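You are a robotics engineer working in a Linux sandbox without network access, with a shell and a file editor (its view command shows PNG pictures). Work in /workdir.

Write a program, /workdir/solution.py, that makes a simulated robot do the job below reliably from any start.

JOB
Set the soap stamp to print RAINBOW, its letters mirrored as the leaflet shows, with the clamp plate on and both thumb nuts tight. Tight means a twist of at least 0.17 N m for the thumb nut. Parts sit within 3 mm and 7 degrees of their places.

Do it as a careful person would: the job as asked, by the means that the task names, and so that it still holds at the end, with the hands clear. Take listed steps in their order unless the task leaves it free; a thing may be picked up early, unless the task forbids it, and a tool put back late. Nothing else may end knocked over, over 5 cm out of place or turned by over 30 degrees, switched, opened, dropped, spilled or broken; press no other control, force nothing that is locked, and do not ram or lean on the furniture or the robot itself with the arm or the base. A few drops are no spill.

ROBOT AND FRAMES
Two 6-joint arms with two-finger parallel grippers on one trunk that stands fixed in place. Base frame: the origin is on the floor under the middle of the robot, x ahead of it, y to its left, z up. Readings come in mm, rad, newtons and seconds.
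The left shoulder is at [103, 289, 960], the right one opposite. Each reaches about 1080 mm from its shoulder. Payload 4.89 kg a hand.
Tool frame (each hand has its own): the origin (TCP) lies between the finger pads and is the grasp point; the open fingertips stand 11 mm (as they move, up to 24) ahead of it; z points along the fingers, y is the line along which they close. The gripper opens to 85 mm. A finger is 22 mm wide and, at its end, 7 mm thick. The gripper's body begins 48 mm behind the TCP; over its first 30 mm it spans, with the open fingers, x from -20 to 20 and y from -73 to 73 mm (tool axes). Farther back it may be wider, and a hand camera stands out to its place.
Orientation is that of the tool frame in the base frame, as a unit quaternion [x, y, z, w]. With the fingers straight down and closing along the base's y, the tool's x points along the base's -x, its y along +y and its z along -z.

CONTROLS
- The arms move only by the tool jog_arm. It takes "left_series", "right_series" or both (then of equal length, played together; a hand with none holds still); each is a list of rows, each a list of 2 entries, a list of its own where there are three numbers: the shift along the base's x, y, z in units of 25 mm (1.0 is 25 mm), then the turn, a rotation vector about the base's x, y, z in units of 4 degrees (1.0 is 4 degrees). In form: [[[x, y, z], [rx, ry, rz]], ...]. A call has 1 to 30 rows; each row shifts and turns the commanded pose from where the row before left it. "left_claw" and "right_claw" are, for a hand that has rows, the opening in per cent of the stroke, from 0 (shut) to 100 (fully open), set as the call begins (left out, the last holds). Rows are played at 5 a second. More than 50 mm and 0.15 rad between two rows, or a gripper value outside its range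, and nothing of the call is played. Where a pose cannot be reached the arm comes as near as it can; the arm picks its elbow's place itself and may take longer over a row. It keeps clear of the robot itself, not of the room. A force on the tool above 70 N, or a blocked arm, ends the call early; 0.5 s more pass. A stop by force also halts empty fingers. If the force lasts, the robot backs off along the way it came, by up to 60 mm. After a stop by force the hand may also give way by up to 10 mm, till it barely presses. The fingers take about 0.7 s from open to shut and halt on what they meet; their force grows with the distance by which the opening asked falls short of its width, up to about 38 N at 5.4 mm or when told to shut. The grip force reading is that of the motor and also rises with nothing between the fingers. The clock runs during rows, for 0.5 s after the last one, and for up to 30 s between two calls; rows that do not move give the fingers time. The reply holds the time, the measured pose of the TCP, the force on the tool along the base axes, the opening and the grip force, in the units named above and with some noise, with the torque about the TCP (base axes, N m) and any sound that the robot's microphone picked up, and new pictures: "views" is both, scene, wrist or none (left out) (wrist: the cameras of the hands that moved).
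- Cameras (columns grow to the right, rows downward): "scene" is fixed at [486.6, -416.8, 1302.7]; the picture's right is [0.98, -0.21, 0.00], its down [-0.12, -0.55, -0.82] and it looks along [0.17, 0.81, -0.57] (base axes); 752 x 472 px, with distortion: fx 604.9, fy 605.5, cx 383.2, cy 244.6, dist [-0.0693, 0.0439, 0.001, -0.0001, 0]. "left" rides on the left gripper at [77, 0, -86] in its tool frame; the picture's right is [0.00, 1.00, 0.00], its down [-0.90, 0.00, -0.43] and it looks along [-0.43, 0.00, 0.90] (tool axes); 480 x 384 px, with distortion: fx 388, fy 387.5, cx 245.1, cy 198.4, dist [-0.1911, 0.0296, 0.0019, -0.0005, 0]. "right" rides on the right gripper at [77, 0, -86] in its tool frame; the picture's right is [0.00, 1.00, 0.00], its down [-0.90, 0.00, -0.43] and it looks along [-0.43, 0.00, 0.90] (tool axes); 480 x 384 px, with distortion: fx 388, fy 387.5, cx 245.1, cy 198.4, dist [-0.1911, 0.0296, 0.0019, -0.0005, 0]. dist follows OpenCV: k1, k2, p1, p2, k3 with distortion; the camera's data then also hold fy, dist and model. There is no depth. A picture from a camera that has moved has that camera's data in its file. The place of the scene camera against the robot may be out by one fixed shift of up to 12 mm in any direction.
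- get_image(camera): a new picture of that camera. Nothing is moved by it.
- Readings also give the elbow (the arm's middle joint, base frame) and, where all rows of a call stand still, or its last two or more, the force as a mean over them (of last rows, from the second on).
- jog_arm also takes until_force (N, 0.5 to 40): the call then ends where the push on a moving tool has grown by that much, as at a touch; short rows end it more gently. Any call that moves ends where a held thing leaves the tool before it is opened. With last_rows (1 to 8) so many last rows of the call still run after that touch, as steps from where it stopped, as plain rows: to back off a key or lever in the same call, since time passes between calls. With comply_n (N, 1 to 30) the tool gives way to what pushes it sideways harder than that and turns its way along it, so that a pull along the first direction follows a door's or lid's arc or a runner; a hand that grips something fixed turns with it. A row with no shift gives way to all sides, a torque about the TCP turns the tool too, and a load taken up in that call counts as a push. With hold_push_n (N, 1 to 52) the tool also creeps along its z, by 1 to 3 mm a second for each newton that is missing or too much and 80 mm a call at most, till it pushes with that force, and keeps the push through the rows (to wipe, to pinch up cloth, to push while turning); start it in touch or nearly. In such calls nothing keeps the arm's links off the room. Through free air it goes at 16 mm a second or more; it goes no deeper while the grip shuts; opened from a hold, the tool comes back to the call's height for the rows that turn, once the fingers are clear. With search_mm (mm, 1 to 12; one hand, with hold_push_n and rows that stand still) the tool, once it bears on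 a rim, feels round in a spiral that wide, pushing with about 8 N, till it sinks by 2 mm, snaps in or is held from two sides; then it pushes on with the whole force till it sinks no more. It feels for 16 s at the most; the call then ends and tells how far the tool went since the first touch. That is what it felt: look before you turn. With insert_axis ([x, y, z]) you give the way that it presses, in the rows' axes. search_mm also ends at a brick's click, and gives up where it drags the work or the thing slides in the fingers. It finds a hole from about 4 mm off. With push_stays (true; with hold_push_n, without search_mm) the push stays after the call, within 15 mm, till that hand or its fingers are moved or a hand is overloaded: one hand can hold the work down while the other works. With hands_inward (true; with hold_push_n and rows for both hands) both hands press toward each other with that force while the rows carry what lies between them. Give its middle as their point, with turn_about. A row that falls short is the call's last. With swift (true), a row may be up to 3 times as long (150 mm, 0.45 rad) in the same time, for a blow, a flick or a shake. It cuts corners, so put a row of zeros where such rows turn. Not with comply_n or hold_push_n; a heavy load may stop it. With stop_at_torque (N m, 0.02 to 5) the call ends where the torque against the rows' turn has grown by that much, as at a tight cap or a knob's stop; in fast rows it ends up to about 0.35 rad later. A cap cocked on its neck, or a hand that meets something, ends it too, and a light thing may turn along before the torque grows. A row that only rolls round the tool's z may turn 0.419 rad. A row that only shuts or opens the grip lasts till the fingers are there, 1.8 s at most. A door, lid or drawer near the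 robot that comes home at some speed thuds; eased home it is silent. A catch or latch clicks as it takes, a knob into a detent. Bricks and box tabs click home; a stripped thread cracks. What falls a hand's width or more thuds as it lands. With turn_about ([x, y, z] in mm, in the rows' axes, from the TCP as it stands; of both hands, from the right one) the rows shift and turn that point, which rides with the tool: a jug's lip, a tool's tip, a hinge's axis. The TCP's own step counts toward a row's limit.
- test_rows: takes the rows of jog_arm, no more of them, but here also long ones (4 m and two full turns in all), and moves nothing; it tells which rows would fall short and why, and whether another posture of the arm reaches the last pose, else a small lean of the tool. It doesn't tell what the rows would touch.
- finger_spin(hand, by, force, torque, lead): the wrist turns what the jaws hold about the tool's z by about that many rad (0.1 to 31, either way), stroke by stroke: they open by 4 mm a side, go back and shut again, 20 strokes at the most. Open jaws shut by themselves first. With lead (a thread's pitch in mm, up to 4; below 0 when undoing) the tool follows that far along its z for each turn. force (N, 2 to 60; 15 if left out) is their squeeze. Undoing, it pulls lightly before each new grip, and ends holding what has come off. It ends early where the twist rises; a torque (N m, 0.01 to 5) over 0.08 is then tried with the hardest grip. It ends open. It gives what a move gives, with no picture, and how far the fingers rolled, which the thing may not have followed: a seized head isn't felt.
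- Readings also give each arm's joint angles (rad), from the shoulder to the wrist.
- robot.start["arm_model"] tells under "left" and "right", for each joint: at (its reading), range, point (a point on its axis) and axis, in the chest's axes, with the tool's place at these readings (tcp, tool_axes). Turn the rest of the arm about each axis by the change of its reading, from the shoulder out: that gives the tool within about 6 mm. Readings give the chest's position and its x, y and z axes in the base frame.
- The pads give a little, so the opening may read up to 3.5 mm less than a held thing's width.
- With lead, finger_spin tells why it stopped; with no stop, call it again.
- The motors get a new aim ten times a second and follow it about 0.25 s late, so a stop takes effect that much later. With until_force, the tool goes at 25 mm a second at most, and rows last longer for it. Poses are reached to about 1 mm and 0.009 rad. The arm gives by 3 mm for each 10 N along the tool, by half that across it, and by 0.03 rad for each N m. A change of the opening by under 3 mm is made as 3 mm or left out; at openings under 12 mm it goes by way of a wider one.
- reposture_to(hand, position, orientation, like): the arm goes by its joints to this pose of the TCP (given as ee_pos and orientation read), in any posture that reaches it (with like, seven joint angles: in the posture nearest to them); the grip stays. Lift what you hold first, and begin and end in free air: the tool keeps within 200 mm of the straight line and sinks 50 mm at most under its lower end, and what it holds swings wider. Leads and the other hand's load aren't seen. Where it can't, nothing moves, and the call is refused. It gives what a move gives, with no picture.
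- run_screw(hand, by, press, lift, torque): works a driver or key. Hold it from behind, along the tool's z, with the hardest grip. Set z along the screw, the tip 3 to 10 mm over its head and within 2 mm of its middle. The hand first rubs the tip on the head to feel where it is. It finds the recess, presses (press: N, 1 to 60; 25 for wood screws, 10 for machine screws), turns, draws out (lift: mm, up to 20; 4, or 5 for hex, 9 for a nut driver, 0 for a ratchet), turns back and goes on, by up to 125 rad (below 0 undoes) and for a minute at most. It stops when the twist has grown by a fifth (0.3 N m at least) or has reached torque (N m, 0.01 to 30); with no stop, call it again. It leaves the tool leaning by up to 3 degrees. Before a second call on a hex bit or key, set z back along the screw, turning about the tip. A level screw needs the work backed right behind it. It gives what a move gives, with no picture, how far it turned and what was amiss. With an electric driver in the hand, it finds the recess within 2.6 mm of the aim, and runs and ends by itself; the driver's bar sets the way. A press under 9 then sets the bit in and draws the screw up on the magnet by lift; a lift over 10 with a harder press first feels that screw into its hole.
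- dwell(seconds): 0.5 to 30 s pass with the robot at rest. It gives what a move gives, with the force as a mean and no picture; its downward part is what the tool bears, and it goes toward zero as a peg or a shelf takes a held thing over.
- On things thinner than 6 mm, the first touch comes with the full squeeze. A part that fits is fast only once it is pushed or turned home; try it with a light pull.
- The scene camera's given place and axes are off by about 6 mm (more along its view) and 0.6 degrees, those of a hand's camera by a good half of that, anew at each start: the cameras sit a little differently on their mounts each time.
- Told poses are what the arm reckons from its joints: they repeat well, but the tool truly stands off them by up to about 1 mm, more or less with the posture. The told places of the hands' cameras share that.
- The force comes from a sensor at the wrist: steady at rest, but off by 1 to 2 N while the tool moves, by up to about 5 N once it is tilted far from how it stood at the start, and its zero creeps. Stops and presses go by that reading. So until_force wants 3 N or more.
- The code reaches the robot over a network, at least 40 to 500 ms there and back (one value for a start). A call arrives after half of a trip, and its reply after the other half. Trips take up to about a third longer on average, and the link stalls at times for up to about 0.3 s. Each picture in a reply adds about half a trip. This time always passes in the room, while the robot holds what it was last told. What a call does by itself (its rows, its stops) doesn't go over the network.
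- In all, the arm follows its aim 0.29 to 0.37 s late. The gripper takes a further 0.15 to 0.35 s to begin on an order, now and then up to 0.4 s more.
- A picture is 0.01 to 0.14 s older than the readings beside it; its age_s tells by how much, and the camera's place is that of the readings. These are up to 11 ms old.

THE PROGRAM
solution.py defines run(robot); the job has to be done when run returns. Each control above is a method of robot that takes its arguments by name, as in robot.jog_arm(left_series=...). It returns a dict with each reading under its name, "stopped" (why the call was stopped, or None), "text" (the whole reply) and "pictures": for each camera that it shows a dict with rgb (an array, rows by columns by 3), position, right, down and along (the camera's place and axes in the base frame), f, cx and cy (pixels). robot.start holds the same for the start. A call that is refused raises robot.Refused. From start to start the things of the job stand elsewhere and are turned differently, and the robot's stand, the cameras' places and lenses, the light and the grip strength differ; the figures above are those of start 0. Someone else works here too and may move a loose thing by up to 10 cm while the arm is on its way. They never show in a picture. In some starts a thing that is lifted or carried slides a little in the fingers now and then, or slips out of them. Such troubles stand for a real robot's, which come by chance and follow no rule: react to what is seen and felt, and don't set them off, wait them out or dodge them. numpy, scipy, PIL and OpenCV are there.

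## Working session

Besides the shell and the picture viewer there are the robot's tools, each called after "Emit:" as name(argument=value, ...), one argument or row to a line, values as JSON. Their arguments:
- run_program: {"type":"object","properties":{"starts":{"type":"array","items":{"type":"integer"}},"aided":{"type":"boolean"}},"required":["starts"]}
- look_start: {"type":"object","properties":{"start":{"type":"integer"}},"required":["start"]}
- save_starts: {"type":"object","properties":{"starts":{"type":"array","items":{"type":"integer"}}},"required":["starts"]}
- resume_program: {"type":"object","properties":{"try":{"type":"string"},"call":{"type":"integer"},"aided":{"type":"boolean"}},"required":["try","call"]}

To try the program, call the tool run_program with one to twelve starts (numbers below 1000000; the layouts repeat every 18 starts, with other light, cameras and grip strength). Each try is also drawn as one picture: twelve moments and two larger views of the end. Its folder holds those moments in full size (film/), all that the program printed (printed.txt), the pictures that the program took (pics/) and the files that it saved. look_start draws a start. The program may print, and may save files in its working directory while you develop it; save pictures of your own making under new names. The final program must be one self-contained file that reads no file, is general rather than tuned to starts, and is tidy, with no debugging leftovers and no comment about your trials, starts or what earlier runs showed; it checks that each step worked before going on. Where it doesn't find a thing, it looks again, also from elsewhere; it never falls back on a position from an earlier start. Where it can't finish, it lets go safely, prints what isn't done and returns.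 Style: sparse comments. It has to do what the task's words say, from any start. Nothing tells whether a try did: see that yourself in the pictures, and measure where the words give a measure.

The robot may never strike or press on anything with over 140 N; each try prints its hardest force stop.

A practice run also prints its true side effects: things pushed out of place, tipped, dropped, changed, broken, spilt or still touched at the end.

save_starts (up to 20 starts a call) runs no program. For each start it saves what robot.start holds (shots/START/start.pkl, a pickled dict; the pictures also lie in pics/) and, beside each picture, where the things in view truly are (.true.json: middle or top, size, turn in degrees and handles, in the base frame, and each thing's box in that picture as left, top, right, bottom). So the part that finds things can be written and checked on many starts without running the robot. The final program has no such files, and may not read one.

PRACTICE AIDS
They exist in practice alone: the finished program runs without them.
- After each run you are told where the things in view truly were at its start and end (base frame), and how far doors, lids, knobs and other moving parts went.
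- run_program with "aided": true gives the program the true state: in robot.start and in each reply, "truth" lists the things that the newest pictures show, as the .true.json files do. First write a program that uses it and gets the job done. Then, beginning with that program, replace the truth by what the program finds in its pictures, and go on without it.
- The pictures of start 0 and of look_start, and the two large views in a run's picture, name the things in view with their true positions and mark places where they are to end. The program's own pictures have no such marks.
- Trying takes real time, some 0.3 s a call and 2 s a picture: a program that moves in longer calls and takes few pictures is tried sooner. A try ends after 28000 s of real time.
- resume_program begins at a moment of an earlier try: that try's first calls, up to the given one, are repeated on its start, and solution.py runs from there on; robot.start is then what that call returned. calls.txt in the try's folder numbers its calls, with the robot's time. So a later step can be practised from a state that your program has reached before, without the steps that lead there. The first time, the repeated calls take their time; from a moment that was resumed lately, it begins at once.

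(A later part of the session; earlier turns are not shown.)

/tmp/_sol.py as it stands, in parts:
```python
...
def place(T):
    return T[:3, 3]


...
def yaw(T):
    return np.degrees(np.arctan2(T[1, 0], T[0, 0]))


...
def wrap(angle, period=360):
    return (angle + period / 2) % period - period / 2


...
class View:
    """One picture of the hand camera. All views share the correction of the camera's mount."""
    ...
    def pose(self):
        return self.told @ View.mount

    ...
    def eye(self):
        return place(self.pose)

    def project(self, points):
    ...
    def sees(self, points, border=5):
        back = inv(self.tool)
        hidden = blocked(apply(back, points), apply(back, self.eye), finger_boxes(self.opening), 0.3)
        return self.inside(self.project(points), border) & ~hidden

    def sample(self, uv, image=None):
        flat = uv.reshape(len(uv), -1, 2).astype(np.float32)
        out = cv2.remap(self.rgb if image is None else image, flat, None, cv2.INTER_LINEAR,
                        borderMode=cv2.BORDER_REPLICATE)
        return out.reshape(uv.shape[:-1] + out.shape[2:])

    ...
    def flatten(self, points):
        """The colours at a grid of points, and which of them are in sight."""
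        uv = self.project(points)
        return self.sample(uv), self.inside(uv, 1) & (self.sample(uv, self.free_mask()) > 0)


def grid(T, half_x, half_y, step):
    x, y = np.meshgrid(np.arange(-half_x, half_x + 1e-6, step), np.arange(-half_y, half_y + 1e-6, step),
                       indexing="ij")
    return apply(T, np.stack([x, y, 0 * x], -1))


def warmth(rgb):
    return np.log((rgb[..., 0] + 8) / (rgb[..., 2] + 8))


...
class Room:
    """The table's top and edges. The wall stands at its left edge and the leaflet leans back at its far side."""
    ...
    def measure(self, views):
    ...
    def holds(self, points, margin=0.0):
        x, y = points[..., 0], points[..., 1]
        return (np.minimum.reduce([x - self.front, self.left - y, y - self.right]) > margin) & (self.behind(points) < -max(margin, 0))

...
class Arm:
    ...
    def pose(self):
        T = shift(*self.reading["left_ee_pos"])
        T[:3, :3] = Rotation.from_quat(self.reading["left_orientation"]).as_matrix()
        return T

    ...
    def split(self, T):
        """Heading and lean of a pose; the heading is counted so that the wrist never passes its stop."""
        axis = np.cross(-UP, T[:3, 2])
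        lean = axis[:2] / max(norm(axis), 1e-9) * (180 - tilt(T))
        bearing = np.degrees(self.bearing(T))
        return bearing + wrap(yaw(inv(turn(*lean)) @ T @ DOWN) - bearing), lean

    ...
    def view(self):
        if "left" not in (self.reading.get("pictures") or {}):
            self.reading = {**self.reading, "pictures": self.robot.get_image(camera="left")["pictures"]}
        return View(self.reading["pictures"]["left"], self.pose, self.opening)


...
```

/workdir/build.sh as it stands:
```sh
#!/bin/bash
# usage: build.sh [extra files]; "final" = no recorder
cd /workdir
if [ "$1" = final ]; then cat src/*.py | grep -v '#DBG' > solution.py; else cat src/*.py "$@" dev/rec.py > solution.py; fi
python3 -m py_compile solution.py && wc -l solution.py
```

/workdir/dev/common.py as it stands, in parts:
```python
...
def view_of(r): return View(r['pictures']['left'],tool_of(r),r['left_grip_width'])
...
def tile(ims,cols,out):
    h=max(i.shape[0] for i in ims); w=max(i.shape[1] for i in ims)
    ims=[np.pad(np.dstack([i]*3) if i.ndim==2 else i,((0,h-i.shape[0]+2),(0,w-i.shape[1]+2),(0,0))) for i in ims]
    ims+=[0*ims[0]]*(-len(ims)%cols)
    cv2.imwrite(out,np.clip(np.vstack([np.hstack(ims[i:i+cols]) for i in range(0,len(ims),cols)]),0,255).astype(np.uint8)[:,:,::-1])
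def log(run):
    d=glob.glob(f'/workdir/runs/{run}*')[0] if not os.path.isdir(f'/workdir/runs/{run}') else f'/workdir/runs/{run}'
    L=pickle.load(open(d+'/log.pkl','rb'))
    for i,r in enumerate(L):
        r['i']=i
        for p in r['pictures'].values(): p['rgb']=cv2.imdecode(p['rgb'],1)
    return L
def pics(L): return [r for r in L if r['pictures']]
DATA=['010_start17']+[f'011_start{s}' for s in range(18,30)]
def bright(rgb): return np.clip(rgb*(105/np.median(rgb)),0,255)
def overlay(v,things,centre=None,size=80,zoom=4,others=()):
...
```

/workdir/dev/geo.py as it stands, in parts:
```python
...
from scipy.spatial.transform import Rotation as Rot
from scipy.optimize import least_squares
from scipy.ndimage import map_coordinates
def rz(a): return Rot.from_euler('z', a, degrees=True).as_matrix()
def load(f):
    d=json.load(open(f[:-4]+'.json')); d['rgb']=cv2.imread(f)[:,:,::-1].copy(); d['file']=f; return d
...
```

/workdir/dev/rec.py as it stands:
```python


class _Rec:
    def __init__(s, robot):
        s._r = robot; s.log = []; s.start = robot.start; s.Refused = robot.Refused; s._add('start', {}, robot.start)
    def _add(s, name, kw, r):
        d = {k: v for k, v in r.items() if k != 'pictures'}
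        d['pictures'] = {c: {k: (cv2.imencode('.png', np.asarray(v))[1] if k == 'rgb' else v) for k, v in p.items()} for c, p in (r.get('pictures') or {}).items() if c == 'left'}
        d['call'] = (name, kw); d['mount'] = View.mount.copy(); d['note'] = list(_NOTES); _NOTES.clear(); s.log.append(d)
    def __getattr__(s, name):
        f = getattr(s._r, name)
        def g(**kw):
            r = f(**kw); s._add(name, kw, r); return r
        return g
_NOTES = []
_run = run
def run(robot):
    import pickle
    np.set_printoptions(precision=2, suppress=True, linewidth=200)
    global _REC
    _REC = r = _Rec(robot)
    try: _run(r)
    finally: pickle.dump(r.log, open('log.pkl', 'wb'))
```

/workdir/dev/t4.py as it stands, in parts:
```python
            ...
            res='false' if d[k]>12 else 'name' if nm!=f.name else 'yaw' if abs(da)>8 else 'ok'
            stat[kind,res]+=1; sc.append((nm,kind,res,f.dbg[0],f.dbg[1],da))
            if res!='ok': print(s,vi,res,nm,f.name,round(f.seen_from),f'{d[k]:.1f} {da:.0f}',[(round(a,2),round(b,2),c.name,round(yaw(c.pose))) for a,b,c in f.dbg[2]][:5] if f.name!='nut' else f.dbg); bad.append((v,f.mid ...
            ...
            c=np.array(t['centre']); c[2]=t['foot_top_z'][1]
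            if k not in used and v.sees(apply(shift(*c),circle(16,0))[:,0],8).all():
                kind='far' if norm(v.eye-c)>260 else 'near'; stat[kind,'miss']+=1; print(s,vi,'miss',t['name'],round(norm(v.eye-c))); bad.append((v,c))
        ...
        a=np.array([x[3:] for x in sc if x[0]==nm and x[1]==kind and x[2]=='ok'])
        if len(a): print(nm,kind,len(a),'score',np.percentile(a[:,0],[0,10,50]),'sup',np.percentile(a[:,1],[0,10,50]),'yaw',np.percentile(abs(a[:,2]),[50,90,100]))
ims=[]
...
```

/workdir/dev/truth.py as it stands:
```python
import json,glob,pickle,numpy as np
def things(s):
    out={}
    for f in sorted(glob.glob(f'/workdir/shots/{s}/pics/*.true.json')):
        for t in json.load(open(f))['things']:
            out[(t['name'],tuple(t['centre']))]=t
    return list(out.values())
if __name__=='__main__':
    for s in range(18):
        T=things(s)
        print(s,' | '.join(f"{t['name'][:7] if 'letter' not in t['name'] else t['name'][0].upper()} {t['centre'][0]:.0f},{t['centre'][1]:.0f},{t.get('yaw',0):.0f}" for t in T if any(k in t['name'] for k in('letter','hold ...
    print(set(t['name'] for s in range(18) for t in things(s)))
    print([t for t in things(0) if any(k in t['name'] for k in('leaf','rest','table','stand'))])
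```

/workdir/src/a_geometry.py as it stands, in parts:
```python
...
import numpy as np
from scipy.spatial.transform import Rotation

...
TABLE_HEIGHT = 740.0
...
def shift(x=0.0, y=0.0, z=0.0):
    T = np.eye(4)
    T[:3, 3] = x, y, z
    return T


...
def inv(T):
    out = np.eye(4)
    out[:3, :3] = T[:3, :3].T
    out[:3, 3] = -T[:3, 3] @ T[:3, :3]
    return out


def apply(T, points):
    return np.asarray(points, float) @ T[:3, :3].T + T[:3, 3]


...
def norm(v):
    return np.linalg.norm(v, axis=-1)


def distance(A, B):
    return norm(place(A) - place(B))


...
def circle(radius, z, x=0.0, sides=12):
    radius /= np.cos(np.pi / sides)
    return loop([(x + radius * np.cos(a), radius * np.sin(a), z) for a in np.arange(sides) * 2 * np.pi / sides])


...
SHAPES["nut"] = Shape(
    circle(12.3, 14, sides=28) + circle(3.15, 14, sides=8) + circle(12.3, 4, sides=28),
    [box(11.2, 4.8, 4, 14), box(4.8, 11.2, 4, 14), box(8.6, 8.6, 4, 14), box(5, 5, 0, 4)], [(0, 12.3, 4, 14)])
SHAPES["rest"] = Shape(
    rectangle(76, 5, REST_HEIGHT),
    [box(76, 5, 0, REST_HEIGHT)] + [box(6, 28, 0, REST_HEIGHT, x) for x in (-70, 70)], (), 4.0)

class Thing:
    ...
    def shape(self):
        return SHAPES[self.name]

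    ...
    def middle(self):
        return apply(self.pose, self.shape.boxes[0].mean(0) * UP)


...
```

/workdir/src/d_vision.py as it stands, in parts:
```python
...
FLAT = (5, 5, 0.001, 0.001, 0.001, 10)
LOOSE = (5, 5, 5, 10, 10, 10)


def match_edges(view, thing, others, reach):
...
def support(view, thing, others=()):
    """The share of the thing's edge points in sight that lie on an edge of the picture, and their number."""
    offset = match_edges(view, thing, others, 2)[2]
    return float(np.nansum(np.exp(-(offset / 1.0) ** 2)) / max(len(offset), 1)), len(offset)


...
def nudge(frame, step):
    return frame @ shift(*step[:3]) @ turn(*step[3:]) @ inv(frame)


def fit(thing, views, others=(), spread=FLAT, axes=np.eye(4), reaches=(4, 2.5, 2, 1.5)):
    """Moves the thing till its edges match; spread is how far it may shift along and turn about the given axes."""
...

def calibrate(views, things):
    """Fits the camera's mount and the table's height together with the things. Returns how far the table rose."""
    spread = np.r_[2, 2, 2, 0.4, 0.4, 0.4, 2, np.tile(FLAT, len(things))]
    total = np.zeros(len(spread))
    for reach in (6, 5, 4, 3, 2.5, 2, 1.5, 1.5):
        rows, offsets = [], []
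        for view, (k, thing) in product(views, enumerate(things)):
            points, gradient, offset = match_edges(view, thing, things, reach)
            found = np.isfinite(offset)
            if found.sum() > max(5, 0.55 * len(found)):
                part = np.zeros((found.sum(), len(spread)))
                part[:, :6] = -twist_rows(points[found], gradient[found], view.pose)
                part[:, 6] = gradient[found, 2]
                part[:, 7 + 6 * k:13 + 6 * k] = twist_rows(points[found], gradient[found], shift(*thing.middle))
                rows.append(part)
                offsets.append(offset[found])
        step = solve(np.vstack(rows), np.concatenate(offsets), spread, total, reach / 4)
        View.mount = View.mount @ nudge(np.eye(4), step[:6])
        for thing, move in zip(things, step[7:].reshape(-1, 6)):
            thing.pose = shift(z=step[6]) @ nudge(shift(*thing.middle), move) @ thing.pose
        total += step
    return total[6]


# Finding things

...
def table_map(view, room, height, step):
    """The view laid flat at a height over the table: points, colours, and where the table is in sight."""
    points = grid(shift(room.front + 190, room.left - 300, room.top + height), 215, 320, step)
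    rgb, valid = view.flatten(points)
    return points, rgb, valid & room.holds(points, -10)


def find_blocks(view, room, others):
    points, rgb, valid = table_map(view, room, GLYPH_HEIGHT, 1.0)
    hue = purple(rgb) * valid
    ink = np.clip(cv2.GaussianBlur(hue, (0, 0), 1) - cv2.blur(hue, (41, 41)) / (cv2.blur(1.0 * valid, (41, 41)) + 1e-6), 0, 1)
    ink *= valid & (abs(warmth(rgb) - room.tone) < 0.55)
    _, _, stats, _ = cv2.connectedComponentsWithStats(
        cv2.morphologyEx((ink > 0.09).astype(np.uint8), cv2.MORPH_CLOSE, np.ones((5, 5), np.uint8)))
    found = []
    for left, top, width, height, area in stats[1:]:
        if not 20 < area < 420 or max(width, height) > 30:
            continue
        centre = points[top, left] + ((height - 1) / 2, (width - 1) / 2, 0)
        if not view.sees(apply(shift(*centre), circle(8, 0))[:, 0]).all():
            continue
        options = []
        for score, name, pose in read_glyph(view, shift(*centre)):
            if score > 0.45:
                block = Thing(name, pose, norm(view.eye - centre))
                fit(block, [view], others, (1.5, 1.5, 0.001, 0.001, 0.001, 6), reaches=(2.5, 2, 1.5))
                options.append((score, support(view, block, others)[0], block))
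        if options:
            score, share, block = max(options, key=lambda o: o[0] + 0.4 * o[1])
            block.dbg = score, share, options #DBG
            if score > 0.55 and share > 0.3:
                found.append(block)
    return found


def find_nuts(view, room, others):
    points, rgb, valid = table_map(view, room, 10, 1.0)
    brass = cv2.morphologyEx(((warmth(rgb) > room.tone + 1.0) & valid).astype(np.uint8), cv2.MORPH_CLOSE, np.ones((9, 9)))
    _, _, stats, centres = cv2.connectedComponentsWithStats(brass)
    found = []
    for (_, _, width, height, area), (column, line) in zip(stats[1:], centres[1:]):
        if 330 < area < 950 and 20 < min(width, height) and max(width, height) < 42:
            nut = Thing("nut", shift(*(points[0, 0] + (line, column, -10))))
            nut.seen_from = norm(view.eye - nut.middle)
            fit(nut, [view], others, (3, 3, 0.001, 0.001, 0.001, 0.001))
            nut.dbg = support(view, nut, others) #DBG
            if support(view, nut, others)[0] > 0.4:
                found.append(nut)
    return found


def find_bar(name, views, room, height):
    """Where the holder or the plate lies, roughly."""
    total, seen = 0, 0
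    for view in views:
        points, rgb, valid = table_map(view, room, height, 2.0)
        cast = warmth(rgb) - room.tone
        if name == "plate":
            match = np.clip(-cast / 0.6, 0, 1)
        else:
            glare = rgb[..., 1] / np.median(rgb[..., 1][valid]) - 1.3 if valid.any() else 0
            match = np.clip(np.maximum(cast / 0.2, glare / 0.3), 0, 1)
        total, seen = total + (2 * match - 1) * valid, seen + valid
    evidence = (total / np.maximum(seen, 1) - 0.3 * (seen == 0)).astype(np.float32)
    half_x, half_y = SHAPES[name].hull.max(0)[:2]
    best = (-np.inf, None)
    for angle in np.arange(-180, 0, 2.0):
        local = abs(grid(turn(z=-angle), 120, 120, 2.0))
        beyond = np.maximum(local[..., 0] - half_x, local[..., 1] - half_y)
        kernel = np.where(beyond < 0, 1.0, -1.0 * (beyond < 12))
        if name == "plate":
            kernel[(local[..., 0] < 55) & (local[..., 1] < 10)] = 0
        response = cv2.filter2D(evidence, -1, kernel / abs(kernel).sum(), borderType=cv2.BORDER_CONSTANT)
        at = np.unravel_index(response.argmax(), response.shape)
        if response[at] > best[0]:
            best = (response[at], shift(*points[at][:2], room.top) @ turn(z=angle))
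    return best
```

View /workdir/view/a.png

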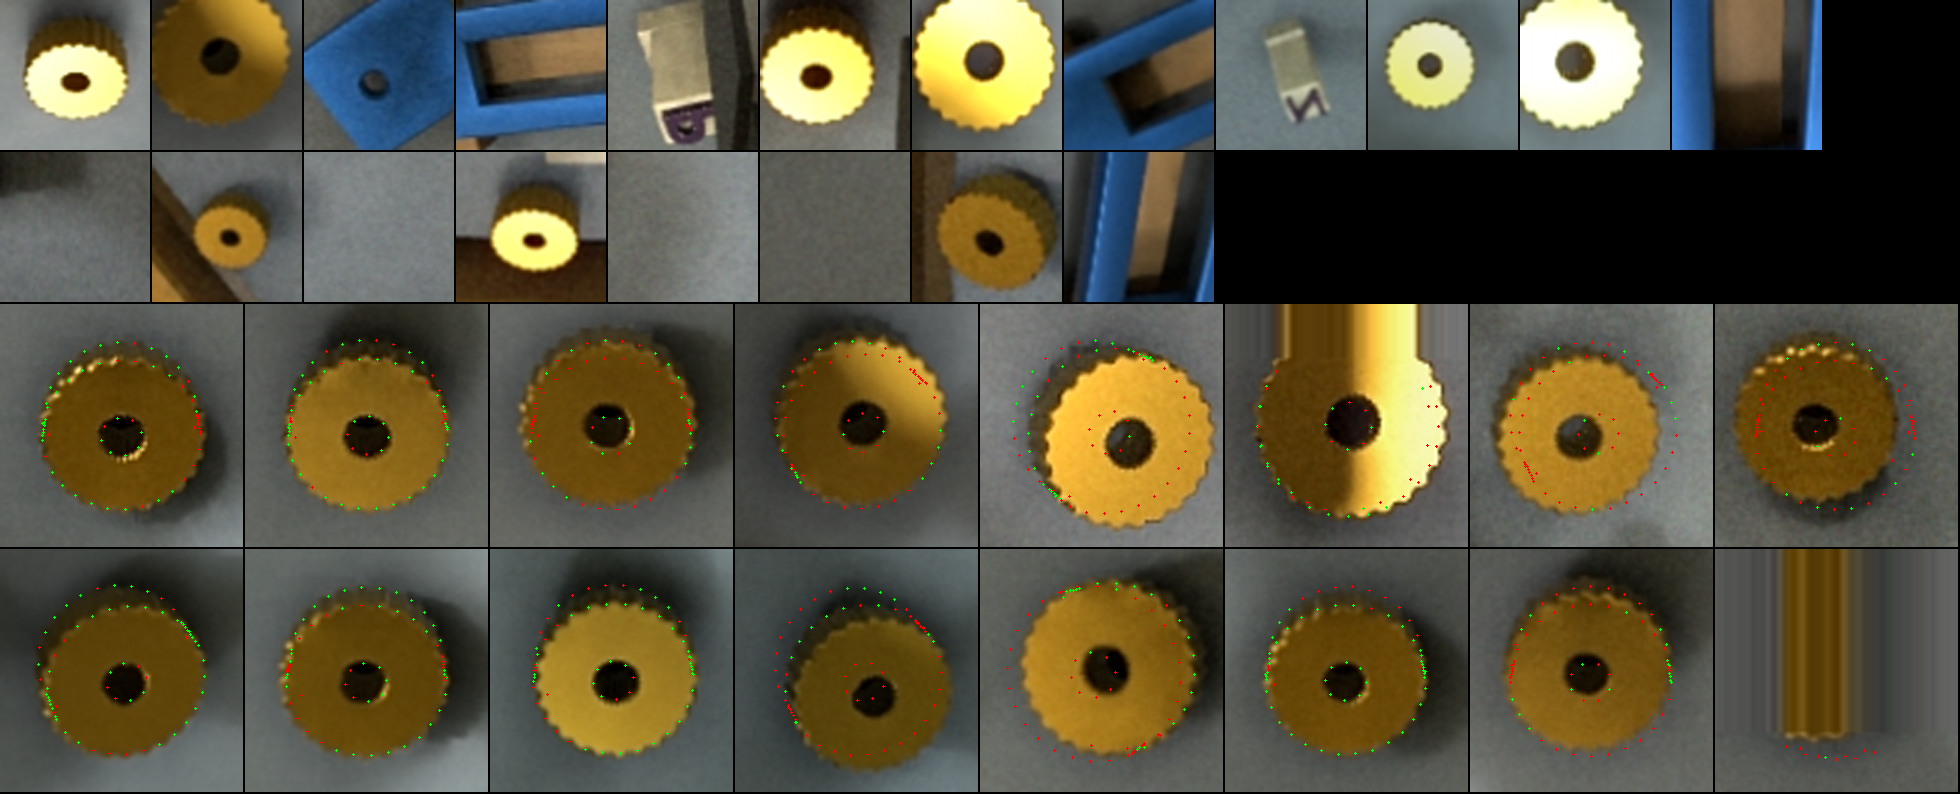

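```bash
cd /workdir; python3 - <<'E'
s=open('src/d_vision.py').read()
a=s.index("def calibrate("); b=s.index("# Finding things")
s=s[:a]+'''def fit_near(thing, views, others, shifts, **options):
    """Fits from several starting poses and keeps the one that matches best. Returns its support."""
    results = []
    for change in shifts:
        trial = Thing(thing.name, thing.pose @ change)
        fit(trial, views, others, **options)
        shares, counts = np.transpose([support(view, trial, others) for view in views])
        results.append((shares @ counts / (counts.sum() + 5), trial.pose))
    share, thing.pose = max(results, key=lambda result: result[0])
    return share


def calibrate(sightings):
    """Sets the camera's mount so that all sightings of a thing agree. Returns the table's height."""
    things, told, rays, heights = map(np.array, zip(*sightings))
    sigma = norm(rays) / 900
    mean = (things[:, None] == things) / sigma ** 2
    mean /= mean.sum(1, keepdims=True)

    def residuals(p):
        T = told @ nudge(np.eye(4), p[:6])
        ray = np.einsum("nij,nj->ni", T[:, :3, :3], rays)
        spots = T[:, :2, 3] + ray[:, :2] * ((TABLE_HEIGHT + p[6] + heights - T[:, 2, 3]) / ray[:, 2])[:, None]
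        return np.r_[((spots - mean @ spots) / sigma[:, None]).ravel(), p / (2.5, 2.5, 2.5, 0.5, 0.5, 0.5, 1)]

    p = least_squares(residuals, np.zeros(7), loss="soft_l1").x
    View.mount = nudge(np.eye(4), p[:6])
    calibrate.dbg = p, np.median(abs(residuals(p)[:-7] * np.repeat(sigma, 2))) #DBG
    return TABLE_HEIGHT + p[6]


'''+s[b:]
a=s.index("def find_nuts("); b=s.index("def find_bar(")
s=s[:a]+'''def find_nuts(view, room, others):
    points, rgb, valid = table_map(view, room, 11, 1.0)
    brass = np.clip(np.maximum((warmth(rgb) - room.tone - 0.3) / 0.4, (rgb[..., 1] - 200) / 40), 0, 1)
    radius = norm(grid(np.eye(4), 20, 20, 1.0))
    kernel = 1.0 * ((radius > 4.5) & (radius < 12)) - 0.5 * ((radius > 14) & (radius < 20))
    response = cv2.filter2D(((2 * brass - 1) * valid).astype(np.float32), -1, kernel / abs(kernel).sum())
    found = []
    for at in np.argwhere((response > 0.45) & (response == cv2.dilate(response, np.ones((21, 21))))):
        nut = Thing("nut", shift(*points[tuple(at)][:2], room.top))
        nut.seen_from = norm(view.eye - nut.middle)
        if in_sight(view, nut) and all(distance(nut.pose, other.pose) > 15 for other in found):
            share = fit_near(nut, [view], others, AROUND, spread=(3, 3, 0.001, 0.001, 0.001, 0.001))
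            nut.dbg = share, response[tuple(at)] #DBG
            if share > 0.4:
                found.append(nut)
    return found


'''+s[b:]
s=s.replace('''        if not view.sees(apply(shift(*centre), circle(8, 0))[:, 0]).all():
            continue
''','''        if not in_sight(view, Thing("I", shift(*centre[:2], room.top))):
            continue
''').replace("score > 0.55 and share > 0.3","score > 0.62 and share > 0.42").replace("if score > 0.45:","if score > 0.58:")
s=s.replace('''def find_blocks(''','''def in_sight(view, thing, radius=10):
    """Whether the top of a small thing shows whole and from not too low."""
    top = np.r_[thing.middle[:2], apply(thing.pose, thing.shape.hull)[:, 2].max()]
    ray = view.eye - top
    return ray[2] > 0.64 * norm(ray) and view.sees(top + np.array(circle(radius, 0))[:, 0]).all()


def find_blocks(''')
s=s.replace("LOOSE = (5, 5, 5, 10, 10, 10)\n","LOOSE = (5, 5, 5, 10, 10, 10)\nAROUND = [shift(x, y) for x, y in ((0, 0), (2, 0), (-2, 0), (0, 2), (0, -2))]\n")
s=s.replace("room.holds(points, -10)","room.holds(points, -20)")
open('src/d_vision.py','w').write(s)
s=open('src/a_geometry.py').read()
s=s.replace("from scipy.spatial","from scipy.optimize import least_squares\nfrom scipy.spatial")
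s=s.replace("circle(12.3, 14, sides=28) + circle(3.15, 14, sides=8) + circle(12.3, 4, sides=28)","circle(12.05, 14, sides=28) + circle(3.3, 14, sides=14) + circle(12.05, 4, sides=28)").replace("[(0, 12.3, 4, 14)])","[(0, 12.2, 4, 14)])")
open('src/a_geometry.py','w').write(s)
E
cat > dev/t6.py <<'E'
from common import *
from truth import things
def sight(V,room,tracks,S):
    for v in V:
        for f in find_blocks(v,room,[])+find_nuts(v,room,[]):
            k=[i for i,t in enumerate(tracks) if distance(t.pose,f.pose)<14]
            if not k: tracks.append(f); k=[len(tracks)-1]
            S.append((k[0],v.told,apply(inv(v.pose),f.middle),f.middle[2]-room.top))
cal={}
for run in DATA:
    View.mount=np.eye(4)
    P=pics(log(run)); s=int(run.split('start')[1]); room=Room(view_of(P[0])); V=[view_of(r) for r in P]; room.measure(V[1:7])
    out=[]
    for VV in(V[1:7],V[1:7],V[1:]):
        tracks=[];S=[]; sight(VV,room,tracks,S); room.top=calibrate(S); out.append(calibrate.dbg)
    print(s,len(S),len(tracks),out[0][0],out[1][0]-out[2][0],out[2][0],round(out[1][1],2),round(out[2][1],2))
    cal[run]=(View.mount,room)
pickle.dump(cal,open('dev/cal.pkl','wb'))
E
python3 dev/t6.py; python3 dev/t4.py | grep -v "miss w letter" | grep -v "^[A-Z] "
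```

```text
17 50 13 [-0.28 -0.46  1.2   0.19 -0.28 -0.27  0.17] [ 0.   -0.6   0.11 -0.03 -0.02 -0.   -0.3 ] [-0.28  0.23  1.08  0.24 -0.26 -0.27  0.46] 0.06 0.07
18 53 11 [ 1.65  2.4   9.14  0.   -0.15 -0.1   0.56] [ 0.62  0.29 -0.27  0.06 -0.12 -0.03 -0.05] [ 0.77  1.61  9.56 -0.14  0.02 -0.04  0.57] 0.03 0.08
19 56 13 [-0.71 -0.55  5.72  0.37  0.   -0.06  0.57] [ 0.72  0.2   0.08  0.06 -0.12 -0.02  0.05] [-1.32 -1.58  6.29  0.2   0.1  -0.05  0.35] 0.04 0.09
20 55 13 [ 2.75  0.03  0.44 -0.25  0.07 -0.06  0.5 ] [-0.29 -0.18  0.48 -0.03 -0.07  0.08 -0.36] [ 3.21  0.06 -0.04 -0.26  0.14 -0.17  0.89] 0.07 0.09
21 56 11 [ 1.1   1.05  1.82 -0.39  0.18 -0.42  0.62] [-0.86  1.04  0.18  0.09  0.13  0.1  -0.31] [ 1.78  0.14  1.85 -0.44  0.06 -0.51  0.76] 0.06 0.11
22 45 12 [-2.42 -0.42 -1.49  0.45 -0.4   0.14 -0.66] [ 1.04  0.47  0.45  0.03 -0.07 -0.08 -0.31] [-3.72 -0.36 -1.9   0.48 -0.28  0.23 -0.51] 0.05 0.07
23 53 11 [ 0.47 -1.14 -5.19 -0.47  0.19 -0.3  -0.52] [ 0.48  0.51  0.38  0.07 -0.11  0.01 -0.8 ] [-1.28 -1.04 -5.79 -0.48  0.47 -0.22  0.29] 0.07 0.09
24 49 11 [-0.09  2.65  3.09 -0.2   0.17  0.44  0.1 ] [ 0.09  0.16  0.06  0.02  0.02 -0.01 -0.21] [ 0.13  2.09  3.11 -0.27  0.1   0.44  0.32] 0.1 0.11
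25 50 11 [ 0.64  0.25  4.28  0.32  0.07  0.06 -0.19] [ 0.19  0.39  0.48  0.03 -0.02 -0.   -0.95] [ 0.46 -0.32  4.06  0.28  0.11  0.05  0.76] 0.05 0.08
26 55 11 [ 1.64  1.67 -2.72 -0.21  0.21 -0.09 -0.07] [ 0.41 -0.73  0.21 -0.09 -0.12  0.01 -0.16] [ 1.55  2.14 -2.97 -0.13  0.28 -0.14  0.11] 0.04 0.08
27 56 11 [-3.71  0.95 -1.47 -0.42  0.08  0.41  0.52] [-0.29 -0.27  0.02 -0.03  0.    0.05  0.02] [-3.34  1.6  -1.48 -0.33  0.08  0.37  0.48] 0.07 0.1
28 59 14 [ 1.2  -2.87  0.67  0.02 -0.27 -0.4   0.52] [ 1.16  1.6   0.02  0.22 -0.08 -0.04 -0.43] [-0.56 -3.83  0.7  -0.11 -0.16 -0.27  0.86] 0.04 0.08
29 50 11 [ 2.35 -0.46 -2.78 -0.02  0.03  0.21 -0.24] [ 0.04  1.62  0.16  0.22 -0.08  0.09 -0.48] [ 2.04 -1.9  -3.1  -0.2   0.13  0.14  0.38] 0.04 0.07
17 4 false nut nut 319 100.0 0 (np.float64(0.41979291852455414), np.float32(0.5887625))
17 8 miss a letter block 325
18 4 false R nut 301 124.0 -180 (np.float64(0.4172984661950756), np.float32(0.7586443))
18 7 false R nut 260 103.7 180 (np.float64(0.40896808241824295), np.float32(0.54902655))
18 8 miss a letter block 303
18 17 false O nut 213 110.7 32 (np.float64(0.4027406233236539), np.float32(0.46380672))
18 19 miss thumb nut 180
19 3 false B nut 346 79.0 106 (np.float64(0.41336248777089235), np.float32(0.72285646))
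19 17 false A nut 216 90.2 -176 (np.float64(0.4715809406685988), np.float32(0.45862103))
19 18 miss thumb nut 179
20 2 false B nut 367 48.8 -24 (np.float64(0.41573454087538814), np.float32(0.6321853))
20 7 false B nut 256 85.1 -24 (np.float64(0.41400471178026527), np.float32(0.45124176))
20 13 yaw P P 223 6.9 -99 [(0.7, 0.36, 'P', 162), (0.66, 0.65, 'P', 174), (0.65, 0.55, 'R', 174), (0.64, 0.31, 'A', -11), (0.64, 0.16, 'P', 136)]
22 2 false B nut 388 59.6 -32 (np.float64(0.42527527372063384), np.float32(0.67107016))
22 4 false B nut 296 70.8 -32 (np.float64(0.44074419661844855), np.float32(0.7079822))
22 8 miss n letter block 308
23 8 miss b letter block 332
25 2 miss n letter block 402
25 3 miss r letter block 409
26 1 miss thumb nut 411
28 1 miss n letter block 353
28 3 false nut nut 334 49.5 0 (np.float64(0.4214908970436332), np.float32(0.51167405))
[(('far', 'false'), 8), (('far', 'miss'), 11), (('far', 'ok'), 280), (('near', 'false'), 3), (('near', 'miss'), 4), (('near', 'ok'), 408), (('near', 'yaw'), 1)] 41.73183846473694
nut near 67 score [0.41 0.47 0.66] sup [0.64 0.79 0.97] yaw [0. 0. 0.]
nut far 63 score [0.48 0.63 0.76] sup [0.59 0.72 0.95] yaw [0. 0. 0.]
```

```bash
cd /workdir; python3 - <<'E'
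s=open('src/d_vision.py').read()
s=s.replace("p / (2.5, 2.5, 2.5, 0.5, 0.5, 0.5, 1)","p / (2.5, 2.5, 6, 0.4, 0.4, 0.4, 0.5)")
s=s.replace('''            nut.dbg = share, response[tuple(at)] #DBG
            if share > 0.4:
''','''            hole, face = [np.median(view.sample(view.project(apply(nut.pose, circle(r, 14))))[..., 0]) for r in (1.5, 7)]
            nut.dbg = share, hole / face #DBG
            if share > 0.35 and hole < 0.8 * face:
''')
open('src/d_vision.py','w').write(s)
s=open('dev/t4.py').read()
s=s.replace("room=Room(view_of(P[0])); V=[view_of(r) for r in P]; room.measure(V[1:7])","View.mount,room=pickle.load(open('dev/cal.pkl','rb'))[run]; V=[view_of(r) for r in P]")
s=s.replace("v.sees(apply(shift(*c),circle(16,0))[:,0],8).all()","in_sight(v,Thing('nut' if 'nut' in t['name'] else 'W',shift(*c[:2],740)),14)")
s=s.replace("f.dbg[1],da))","f.dbg[1],da if nm!='nut' else f.dbg[1],d[k]))").replace("[50,90,100]))","[50,90,100]),'d',np.percentile(a[:,3],[50,100]))")
open('dev/t4.py','w').write(s)
E
python3 dev/t6.py | cut -c1-10,55-; python3 dev/t4.py | grep -v "miss w letter"
```

```text
17 48 11 [-0.25 -0.7   0.04 -0.05  0.02  0.01 -0.2 ] [-0.18  0.14  1.29  0.23 -0.28 -0.27  0.22] 0.06 0.09
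18 53 11 [ 0.6   0.24 -0.22  0.05 -0.11 -0.03 -0.09] [ 0.77  1.46  9.88 -0.14  0.02 -0.04  0.2 ] 0.04 0.09
19 54 11 [ 0.82 -0.1   0.24  0.03 -0.13 -0.03 -0.16] [-1.32 -1.63  6.42  0.2   0.1  -0.04  0.23] 0.05 0.09
20 53 12 [-0.22 -0.08  0.49  0.01 -0.07  0.1  -0.43] [ 3.18 -0.03  0.24 -0.24  0.14 -0.17  0.52] 0.07 0.09
21 55 11 [-0.69  1.29  0.21  0.14  0.13  0.11 -0.39] [ 1.77  0.05  2.09 -0.43  0.06 -0.51  0.5 ] 0.08 0.11
22 44 11 [ 0.84  0.6   0.    0.03 -0.07 -0.08  0.13] [-3.73 -0.28 -1.95  0.48 -0.28  0.23 -0.34] 0.08 0.07
23 53 11 [ 0.27  0.93 -0.1   0.1  -0.09  0.03 -0.33] [-1.25 -1.07 -5.71 -0.48  0.46 -0.22  0.2 ] 0.07 0.08
24 49 11 [ 0.2   0.07 -0.    0.01  0.02 -0.03 -0.1 ] [ 0.12  2.01  3.31 -0.27  0.1   0.45  0.08] 0.12 0.11
25 50 11 [ 0.26  0.49  0.05  0.01 -0.03 -0.   -0.42] [ 0.48 -0.49  4.48  0.29  0.1   0.05  0.33] 0.05 0.08
26 55 11 [ 0.45 -0.43  0.07 -0.07 -0.13  0.   -0.06] [ 1.56  2.12 -2.98 -0.13  0.28 -0.14  0.09] 0.04 0.08
27 56 11 [-0.01 -0.34  0.03 -0.05 -0.03  0.02  0.01] [-3.31  1.57 -1.28 -0.31  0.08  0.37  0.21] 0.09 0.1
28 55 12 [ 1.14  1.41 -0.22  0.15 -0.06 -0.04 -0.21] [-0.57 -3.91  1.2  -0.06 -0.16 -0.27  0.32] 0.06 0.08
29 50 11 [ 0.05  1.75 -0.09  0.22 -0.08  0.09 -0.2 ] [ 2.04 -1.97 -2.95 -0.2   0.12  0.14  0.21] 0.04 0.08
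20 7 false N nut 208 76.9 -76 (np.float64(0.42106612271243576), np.float32(0.72617465))
25 2 miss i letter block 306
28 7 miss thumb nut 296
[(('far', 'miss'), 4), (('far', 'ok'), 267), (('near', 'false'), 1), (('near', 'miss'), 2), (('near', 'ok'), 413)] 42.35633993148804
W near 40 score [0.82 0.86 0.89] sup [0.63 0.72 0.8 ] yaw [0.43 1.25 1.58] d [0.75 1.43]
W far 23 score [0.83 0.86 0.89] sup [0.7  0.72 0.81] yaw [0.45 1.31 1.66] d [0.62 1.25]
O near 28 score [0.77 0.86 0.9 ] sup [0.68 0.7  0.8 ] yaw [0.45 1.18 1.67] d [0.41 1.02]
O far 22 score [0.83 0.85 0.91] sup [0.68 0.75 0.83] yaw [0.67 1.7  2.02] d [0.59 1.37]
B near 38 score [0.7  0.79 0.86] sup [0.67 0.72 0.78] yaw [0.57 1.98 2.59] d [0.72 1.38]
B far 23 score [0.77 0.81 0.87] sup [0.65 0.71 0.77] yaw [0.65 2.35 2.75] d [0.71 1.7 ]
N near 29 score [0.81 0.84 0.87] sup [0.63 0.73 0.81] yaw [0.66 1.38 2.02] d [0.71 1.47]
N far 28 score [0.83 0.85 0.89] sup [0.7  0.74 0.8 ] yaw [0.76 1.49 1.65] d [0.71 1.38]
I near 41 score [0.81 0.86 0.89] sup [0.64 0.73 0.8 ] yaw [0.65 1.57 2.37] d [0.57 1.86]
I far 22 score [0.84 0.88 0.91] sup [0.73 0.78 0.83] yaw [0.78 1.79 2.4 ] d [0.51 1.94]
A near 39 score [0.84 0.88 0.92] sup [0.64 0.74 0.83] yaw [0.54 1.25 1.61] d [0.56 1.44]
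A far 26 score [0.85 0.87 0.91] sup [0.7  0.76 0.83] yaw [0.55 1.45 1.77] d [0.45 1.54]
R near 38 score [0.75 0.8  0.87] sup [0.66 0.71 0.79] yaw [0.62 1.62 2.6 ] d [0.51 1.05]
R far 21 score [0.8  0.83 0.88] sup [0.75 0.77 0.83] yaw [0.8  1.55 2.5 ] d [0.48 0.89]
P near 40 score [0.79 0.85 0.87] sup [0.67 0.74 0.83] yaw [0.38 1.38 2.27] d [0.6  1.18]
P far 17 score [0.91 0.92 0.93] sup [0.76 0.78 0.81] yaw [0.63 0.98 1.07] d [0.43 1.19]
E near 53 score [0.76 0.81 0.86] sup [0.63 0.73 0.78] yaw [0.34 0.67 1.83] d [0.67 1.53]
E far 24 score [0.85 0.89 0.91] sup [0.64 0.7  0.75] yaw [0.78 1.99 2.76] d [0.58 1.29]
nut near 67 score [0.54 0.59 0.69] sup [0.01 0.08 0.17] yaw [0.17 0.24 0.32] d [0.61 1.57]
nut far 61 score [0.59 0.7  0.77] sup [0.06 0.11 0.17] yaw [0.17 0.22 0.32] d [0.68 1.44]
```

```bash
cd /workdir; sed -i 's/if share > 0.35 and hole < 0.8 \* face/if share > 0.4 and hole < 0.6 * face/' src/d_vision.py; cat > dev/t7.py <<'E'
from common import *
from truth import things
cal=pickle.load(open('dev/cal.pkl','rb')); ims=[]; acc=[]
for run in DATA:
    View.mount,room=cal[run]
    P=pics(log(run)); s=int(run.split('start')[1]); V=[view_of(r) for r in P]; tr=things(s%18)
    for name,key,h,z in(('holder','stamp holder',12,0),('plate','clamp plate',19,14)):
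        t0=time.time()
        sc,T=find_bar(name,V[1:7],room,h); t=[t for t in tr if t['name']==key][0]
        th=Thing(name,shift(z=z)@T); sh=fit_near(th,V[1:7],[],AROUND,reaches=(8,6,4,2.5,2,1.5))
        per=[]
        for v in V[7:]:
            q=Thing(name,th.pose.copy()); fit(q,[v],reaches=(3,2,1.5)); a,n=support(v,q)
            if n>120: d=inv(th.pose)@q.pose; per.append((d[0,3],d[1,3],yaw(d),a))
        per=np.array(per)
        print(s,name,place(th.pose)[:2]-t['centre'][:2],round(wrap(yaw(th.pose)-t['yaw'],180),1),round(sh,2),len(per),'mean',per.mean(0),'sd',per.std(0)[:3],'minsup',per[:,3].min().round(2),round(time.time()-t0,1))
        if name=='plate':
            for v in V[1:]:
                pts=grid(th.pose,120,45,.5); rgb,ok=v.flatten(pts)
                if ok.mean()>.95 and len(ims)<12: ims.append(np.transpose(bright(rgb),(1,0,2)))
tile(ims,4,'view/a.png')
E
python3 dev/t7.py
```

```text
17 holder [-0.73 -1.04] 0.3 0.85 6 mean [-0.36  0.25 -0.03  0.82] sd [0.37 0.19 0.12] minsup 0.75 0.9
17 plate [-0.96 -1.84] 0.1 0.83 6 mean [-0.26  0.09  0.01  0.8 ] sd [0.42 0.1  0.05] minsup 0.59 0.8
18 holder [-0.5   0.27] 0.1 0.84 6 mean [ 0.09  0.11 -0.06  0.79] sd [0.35 0.19 0.15] minsup 0.71 1.0
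18 plate [-0.23 -0.1 ] -0.2 0.79 5 mean [ 0.28 -0.05  0.04  0.84] sd [0.39 0.27 0.06] minsup 0.8 0.8
19 holder [0.18 0.  ] -0.3 0.82 7 mean [ 0.14  0.02 -0.11  0.78] sd [0.44 0.25 0.15] minsup 0.62 1.0
19 plate [-0.04 -0.31] -0.4 0.82 4 mean [0.32 0.14 0.02 0.84] sd [0.38 0.39 0.04] minsup 0.82 0.9
20 holder [ 0.1  -0.61] 0.1 0.86 7 mean [ 0.14 -0.08  0.07  0.79] sd [0.43 0.21 0.08] minsup 0.68 1.0
20 plate [-0.37 -0.69] 0.4 0.79 5 mean [ 0.15 -0.02 -0.08  0.82] sd [0.52 0.32 0.04] minsup 0.7 0.9
21 holder [0.52 0.67] 0.3 0.87 9 mean [ 0.25  0.19 -0.    0.79] sd [0.25 0.27 0.18] minsup 0.7 0.9
21 plate [0.02 0.31] -0.0 0.78 5 mean [0.2  0.23 0.07 0.85] sd [0.31 0.18 0.03] minsup 0.81 0.9
22 holder [-0.18 -0.3 ] -0.0 0.84 6 mean [-0.11  0.18 -0.25  0.79] sd [0.22 0.39 0.17] minsup 0.72 1.0
22 plate [-0.85  0.17] -0.1 0.76 5 mean [0.33 0.01 0.12 0.86] sd [0.47 0.3  0.04] minsup 0.79 0.9
23 holder [-0.2   0.16] -0.2 0.86 6 mean [ 0.14  0.17 -0.13  0.79] sd [0.21 0.16 0.13] minsup 0.7 1.0
23 plate [0.13 0.08] -0.5 0.82 6 mean [0.5  0.17 0.11 0.8 ] sd [0.32 0.28 0.05] minsup 0.68 0.9
24 holder [ 0.18 -0.43] -0.1 0.86 8 mean [ 0.03  0.08 -0.08  0.82] sd [0.23 0.2  0.09] minsup 0.71 0.9
24 plate [-0.14 -0.15] -0.3 0.84 5 mean [ 0.25 -0.02  0.05  0.83] sd [0.52 0.21 0.06] minsup 0.71 0.9
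25 holder [-0.44 -0.24] -0.3 0.8 6 mean [ 0.09  0.09 -0.06  0.79] sd [0.31 0.18 0.07] minsup 0.7 0.9
25 plate [-0.5   0.04] -0.1 0.74 6 mean [ 0.05  0.05 -0.11  0.78] sd [0.34 0.24 0.14] minsup 0.62 0.9
26 holder [-1.15  0.15] 0.4 0.89 7 mean [-0.01  0.11 -0.08  0.83] sd [0.25 0.21 0.09] minsup 0.72 0.9
26 plate [-1.21  0.03] -0.5 0.85 4 mean [-0.08 -0.03  0.02  0.78] sd [0.18 0.24 0.11] minsup 0.62 0.9
27 holder [0.47 0.22] 0.0 0.83 8 mean [0.28 0.09 0.01 0.77] sd [0.36 0.28 0.2 ] minsup 0.64 1.0
27 plate [1.   0.26] 0.0 0.87 4 mean [0.28 0.05 0.04 0.86] sd [0.5  0.3  0.04] minsup 0.83 0.9
28 holder [-0.14  0.36] -0.3 0.84 8 mean [-0.06  0.06  0.02  0.78] sd [0.21 0.31 0.14] minsup 0.72 0.9
28 plate [0.55 0.71] 0.0 0.73 4 mean [0.04 0.03 0.09 0.83] sd [0.42 0.22 0.03] minsup 0.73 0.9
29 holder [ 0.18 -0.5 ] -0.0 0.77 3 mean [ 0.01  0.42 -0.03  0.81] sd [0.24 0.14 0.05] minsup 0.77 0.9
29 plate [-0.64  0.29] -0.4 0.74 4 mean [-0.1   0.11 -0.13  0.75] sd [0.43 0.44 0.17] minsup 0.6 0.9
```

View /workdir/view/a.png

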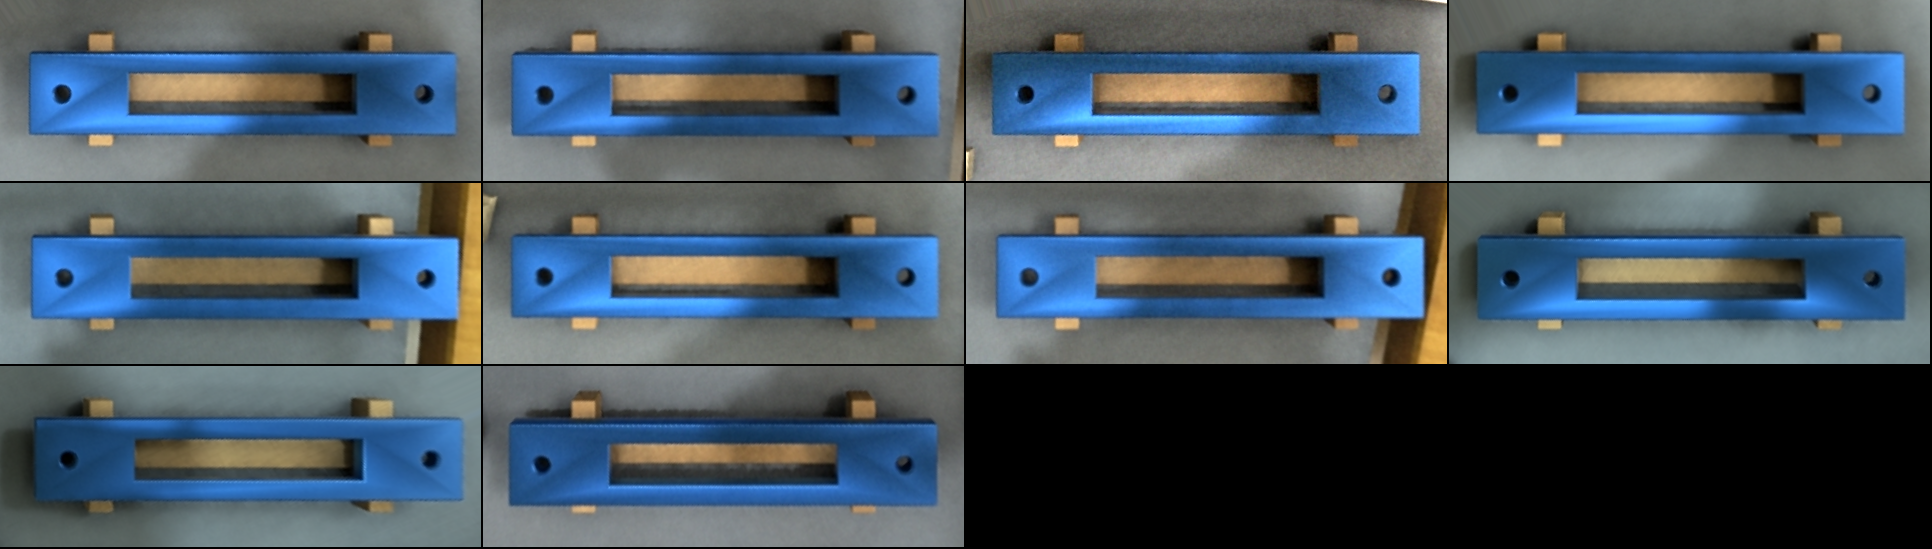

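```bash
cd /workdir; sed -i 's/\[box(76, 5, 0, REST_HEIGHT)\]/[box(76, 8, 0, REST_HEIGHT)]/; s/rectangle(76, 5, REST_HEIGHT)/rectangle(76, 8, REST_HEIGHT)/' src/a_geometry.py; git add -A >/dev/null; git commit -qm "perception" ; cat runs/008_start0/printed.txt | cut -c1-420; grep -E "^(O|R) " runs/007_start0/printed.txt | cut -c1-120
```

```text
  fine 1 err [-0.16 -0.53  0.  ] [ 0.39 -0.26 -0.23]
grip t 291.2 pos [735.8 136.7 777.6] F [-0.14  0.22  1.47] T [0.0, 0.0, 0.0] w 39.9 gf 37.4
lift pt [ 58.08 109.45  73.8 ] rot [ -0.42   0.21 -12.97] F [-0.63  0.08 -0.44] T [-0.04 -0.08 -0.01] 
low pt [-0.01  0.04 52.19] rot [0.4  0.11 0.32] F [-0.17  0.23  0.6 ] T [-0.02 -0.03  0.02] 
  fine 1 err [-0.22  0.03  0.  ] [ 0.17 -0.15  0.16]
over pt [ 0.06  0.21 50.1 ] rot [-0.17  0.15 -0.16] F [-0.    0.25  0.47] T [-0.06  0.04  0.01] 
down pt [ 0.33  0.44 20.6 ] rot [-0.26  0.23 -0.16] F [-0.48  0.17  0.4 ] T [-0.07 -0.2   0.02] 
   | 
down pt [ 0.29  0.45 20.2 ] rot [-0.42  0.21 -0.16] F [-0.4   0.06  2.  ] T [-0.03 -0.24  0.04] STOP
open pt [ 0.29  0.45 20.1 ] rot [-0.42  0.21 -0.16] F [-0.14  0.15  1.4 ] T [-0.03 -0.03  0.01] 
   | 
grip t 318.5 pos [511.  290.7 767.1] F [0.26 0.45 1.4 ] T [-0.11, -0.01, 0.0] w 24.8 gf 37.5
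low pt [-87.96   0.54  42.5 ] rot [ 0.12 -0.43 81.86] F [-0.44  0.47  1.4 ] T [-0.07 -0.06  0.  ] 
  fine 1 err [-0.1  -0.08  0.  ] [-0.23 -0.92  0.11]
down pt [-87.69  -0.45  33.6 ] rot [ 0.75  0.67 81.85] F [0.04 0.3  1.5 ] T [-0.03 -0.07 -0.01] STOP
   | stopped in row 8 (left hand): the force on the tool changed by as much as was asked; the commanded pose now lies on the row's line, as far along as the tool got
spin pt [-88.06  -1.43  31.6 ] rot [  0.07   0.26 -68.71] F [-0.14 -0.02  1.08] T [0.03 0.01 0.01] 
 t 393.4 pos [605.7 265.7 798.7] F [-0.04  0.14  1.08] T [0.01, -0.03, 0.01] w 37.4 gf 0.1
   | fingers rolled: 18.326 / strokes: 7
spin pt [-87.89  -1.81  29.7 ] rot [  0.46  -0.4  -68.59] F [-0.44 -0.42  1.42] T [ 0.09 -0.08  0.01] 
 t 457.6 pos [605.  265.5 796.8] F [-0.48  0.38  1.42] T [-0.07, -0.1, 0.01] w 37.4 gf 0.1
   | fingers rolled: 15.708 / strokes: 6
spin pt [-88.19  -0.48  29.61] rot [-0.06 -0.45 86.1 ] F [-0.68  0.25  1.25] T [-0.06 -0.08  0.01] STOP
 t 494.9 pos [605.6 265.7 796.7] F [0.15 0.71 1.25] T [-0.09, 0.05, 0.01] w 37.1 gf 0.0
   | fingers rolled: 4.224 / strokes: 4 / stopped: the twist at the wrist rose to the torque asked for
O low foot [ 3.59  0.43 24.99] F [-0.48  0.17  0.7 ] 
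O push foot [ 2.88 -1.01 17.39] F [-0.12  0.11  0.59] 
O wiggle foot [ 2.39  0.47 15.69] F [-0.27 -0.49  0.87] 
O rest foot [ 2.39  0.47 15.69] F [-0.36 -0.87  0.81] 
O up foot [ 2.44  0.16 17.39] F [-0.28 -0.3   0.38] 
O slide foot [ 2.44  0.16 17.39] F [-0.23 -0.11  0.36] 
O slide foot [ 0.87  0.48 16.89] F [ 0.16 -1.15  0.12] 
O slide foot [ 0.51  0.38 16.89] F [ 1.87 -1.58  0.52] 
O open foot [-0.15  0.68 17.49] F [ 0.24 -0.49  0.66] 
R low foot [ 1.42 -0.13 24.13] F [-0.47  0.27  1.  ] 
R push foot [ 1.6  -0.2  20.13] F [-0.07  0.04  1.05] 
R wiggle foot [ 1.94  0.76 18.23] F [-0.28  0.1   1.68] 
R wiggle foot [ 1.59 -0.3  16.03] F [-0.33  0.17  1.2 ] 
R wiggle foot [ 1.61  0.25 14.24] F [-0.63 -2.25  1.8 ] 
R rest foot [ 1.66  0.19 14.03] F [-0.8  -2.69  1.95] 
R up foot [ 1.81  0.22 15.64] F [-0.86 -2.29  0.09] 
R open foot [ 2.19  1.5  16.52] F [-0.71 -0.91  0.69] bash: git: command not found
bash: git: command not found
```

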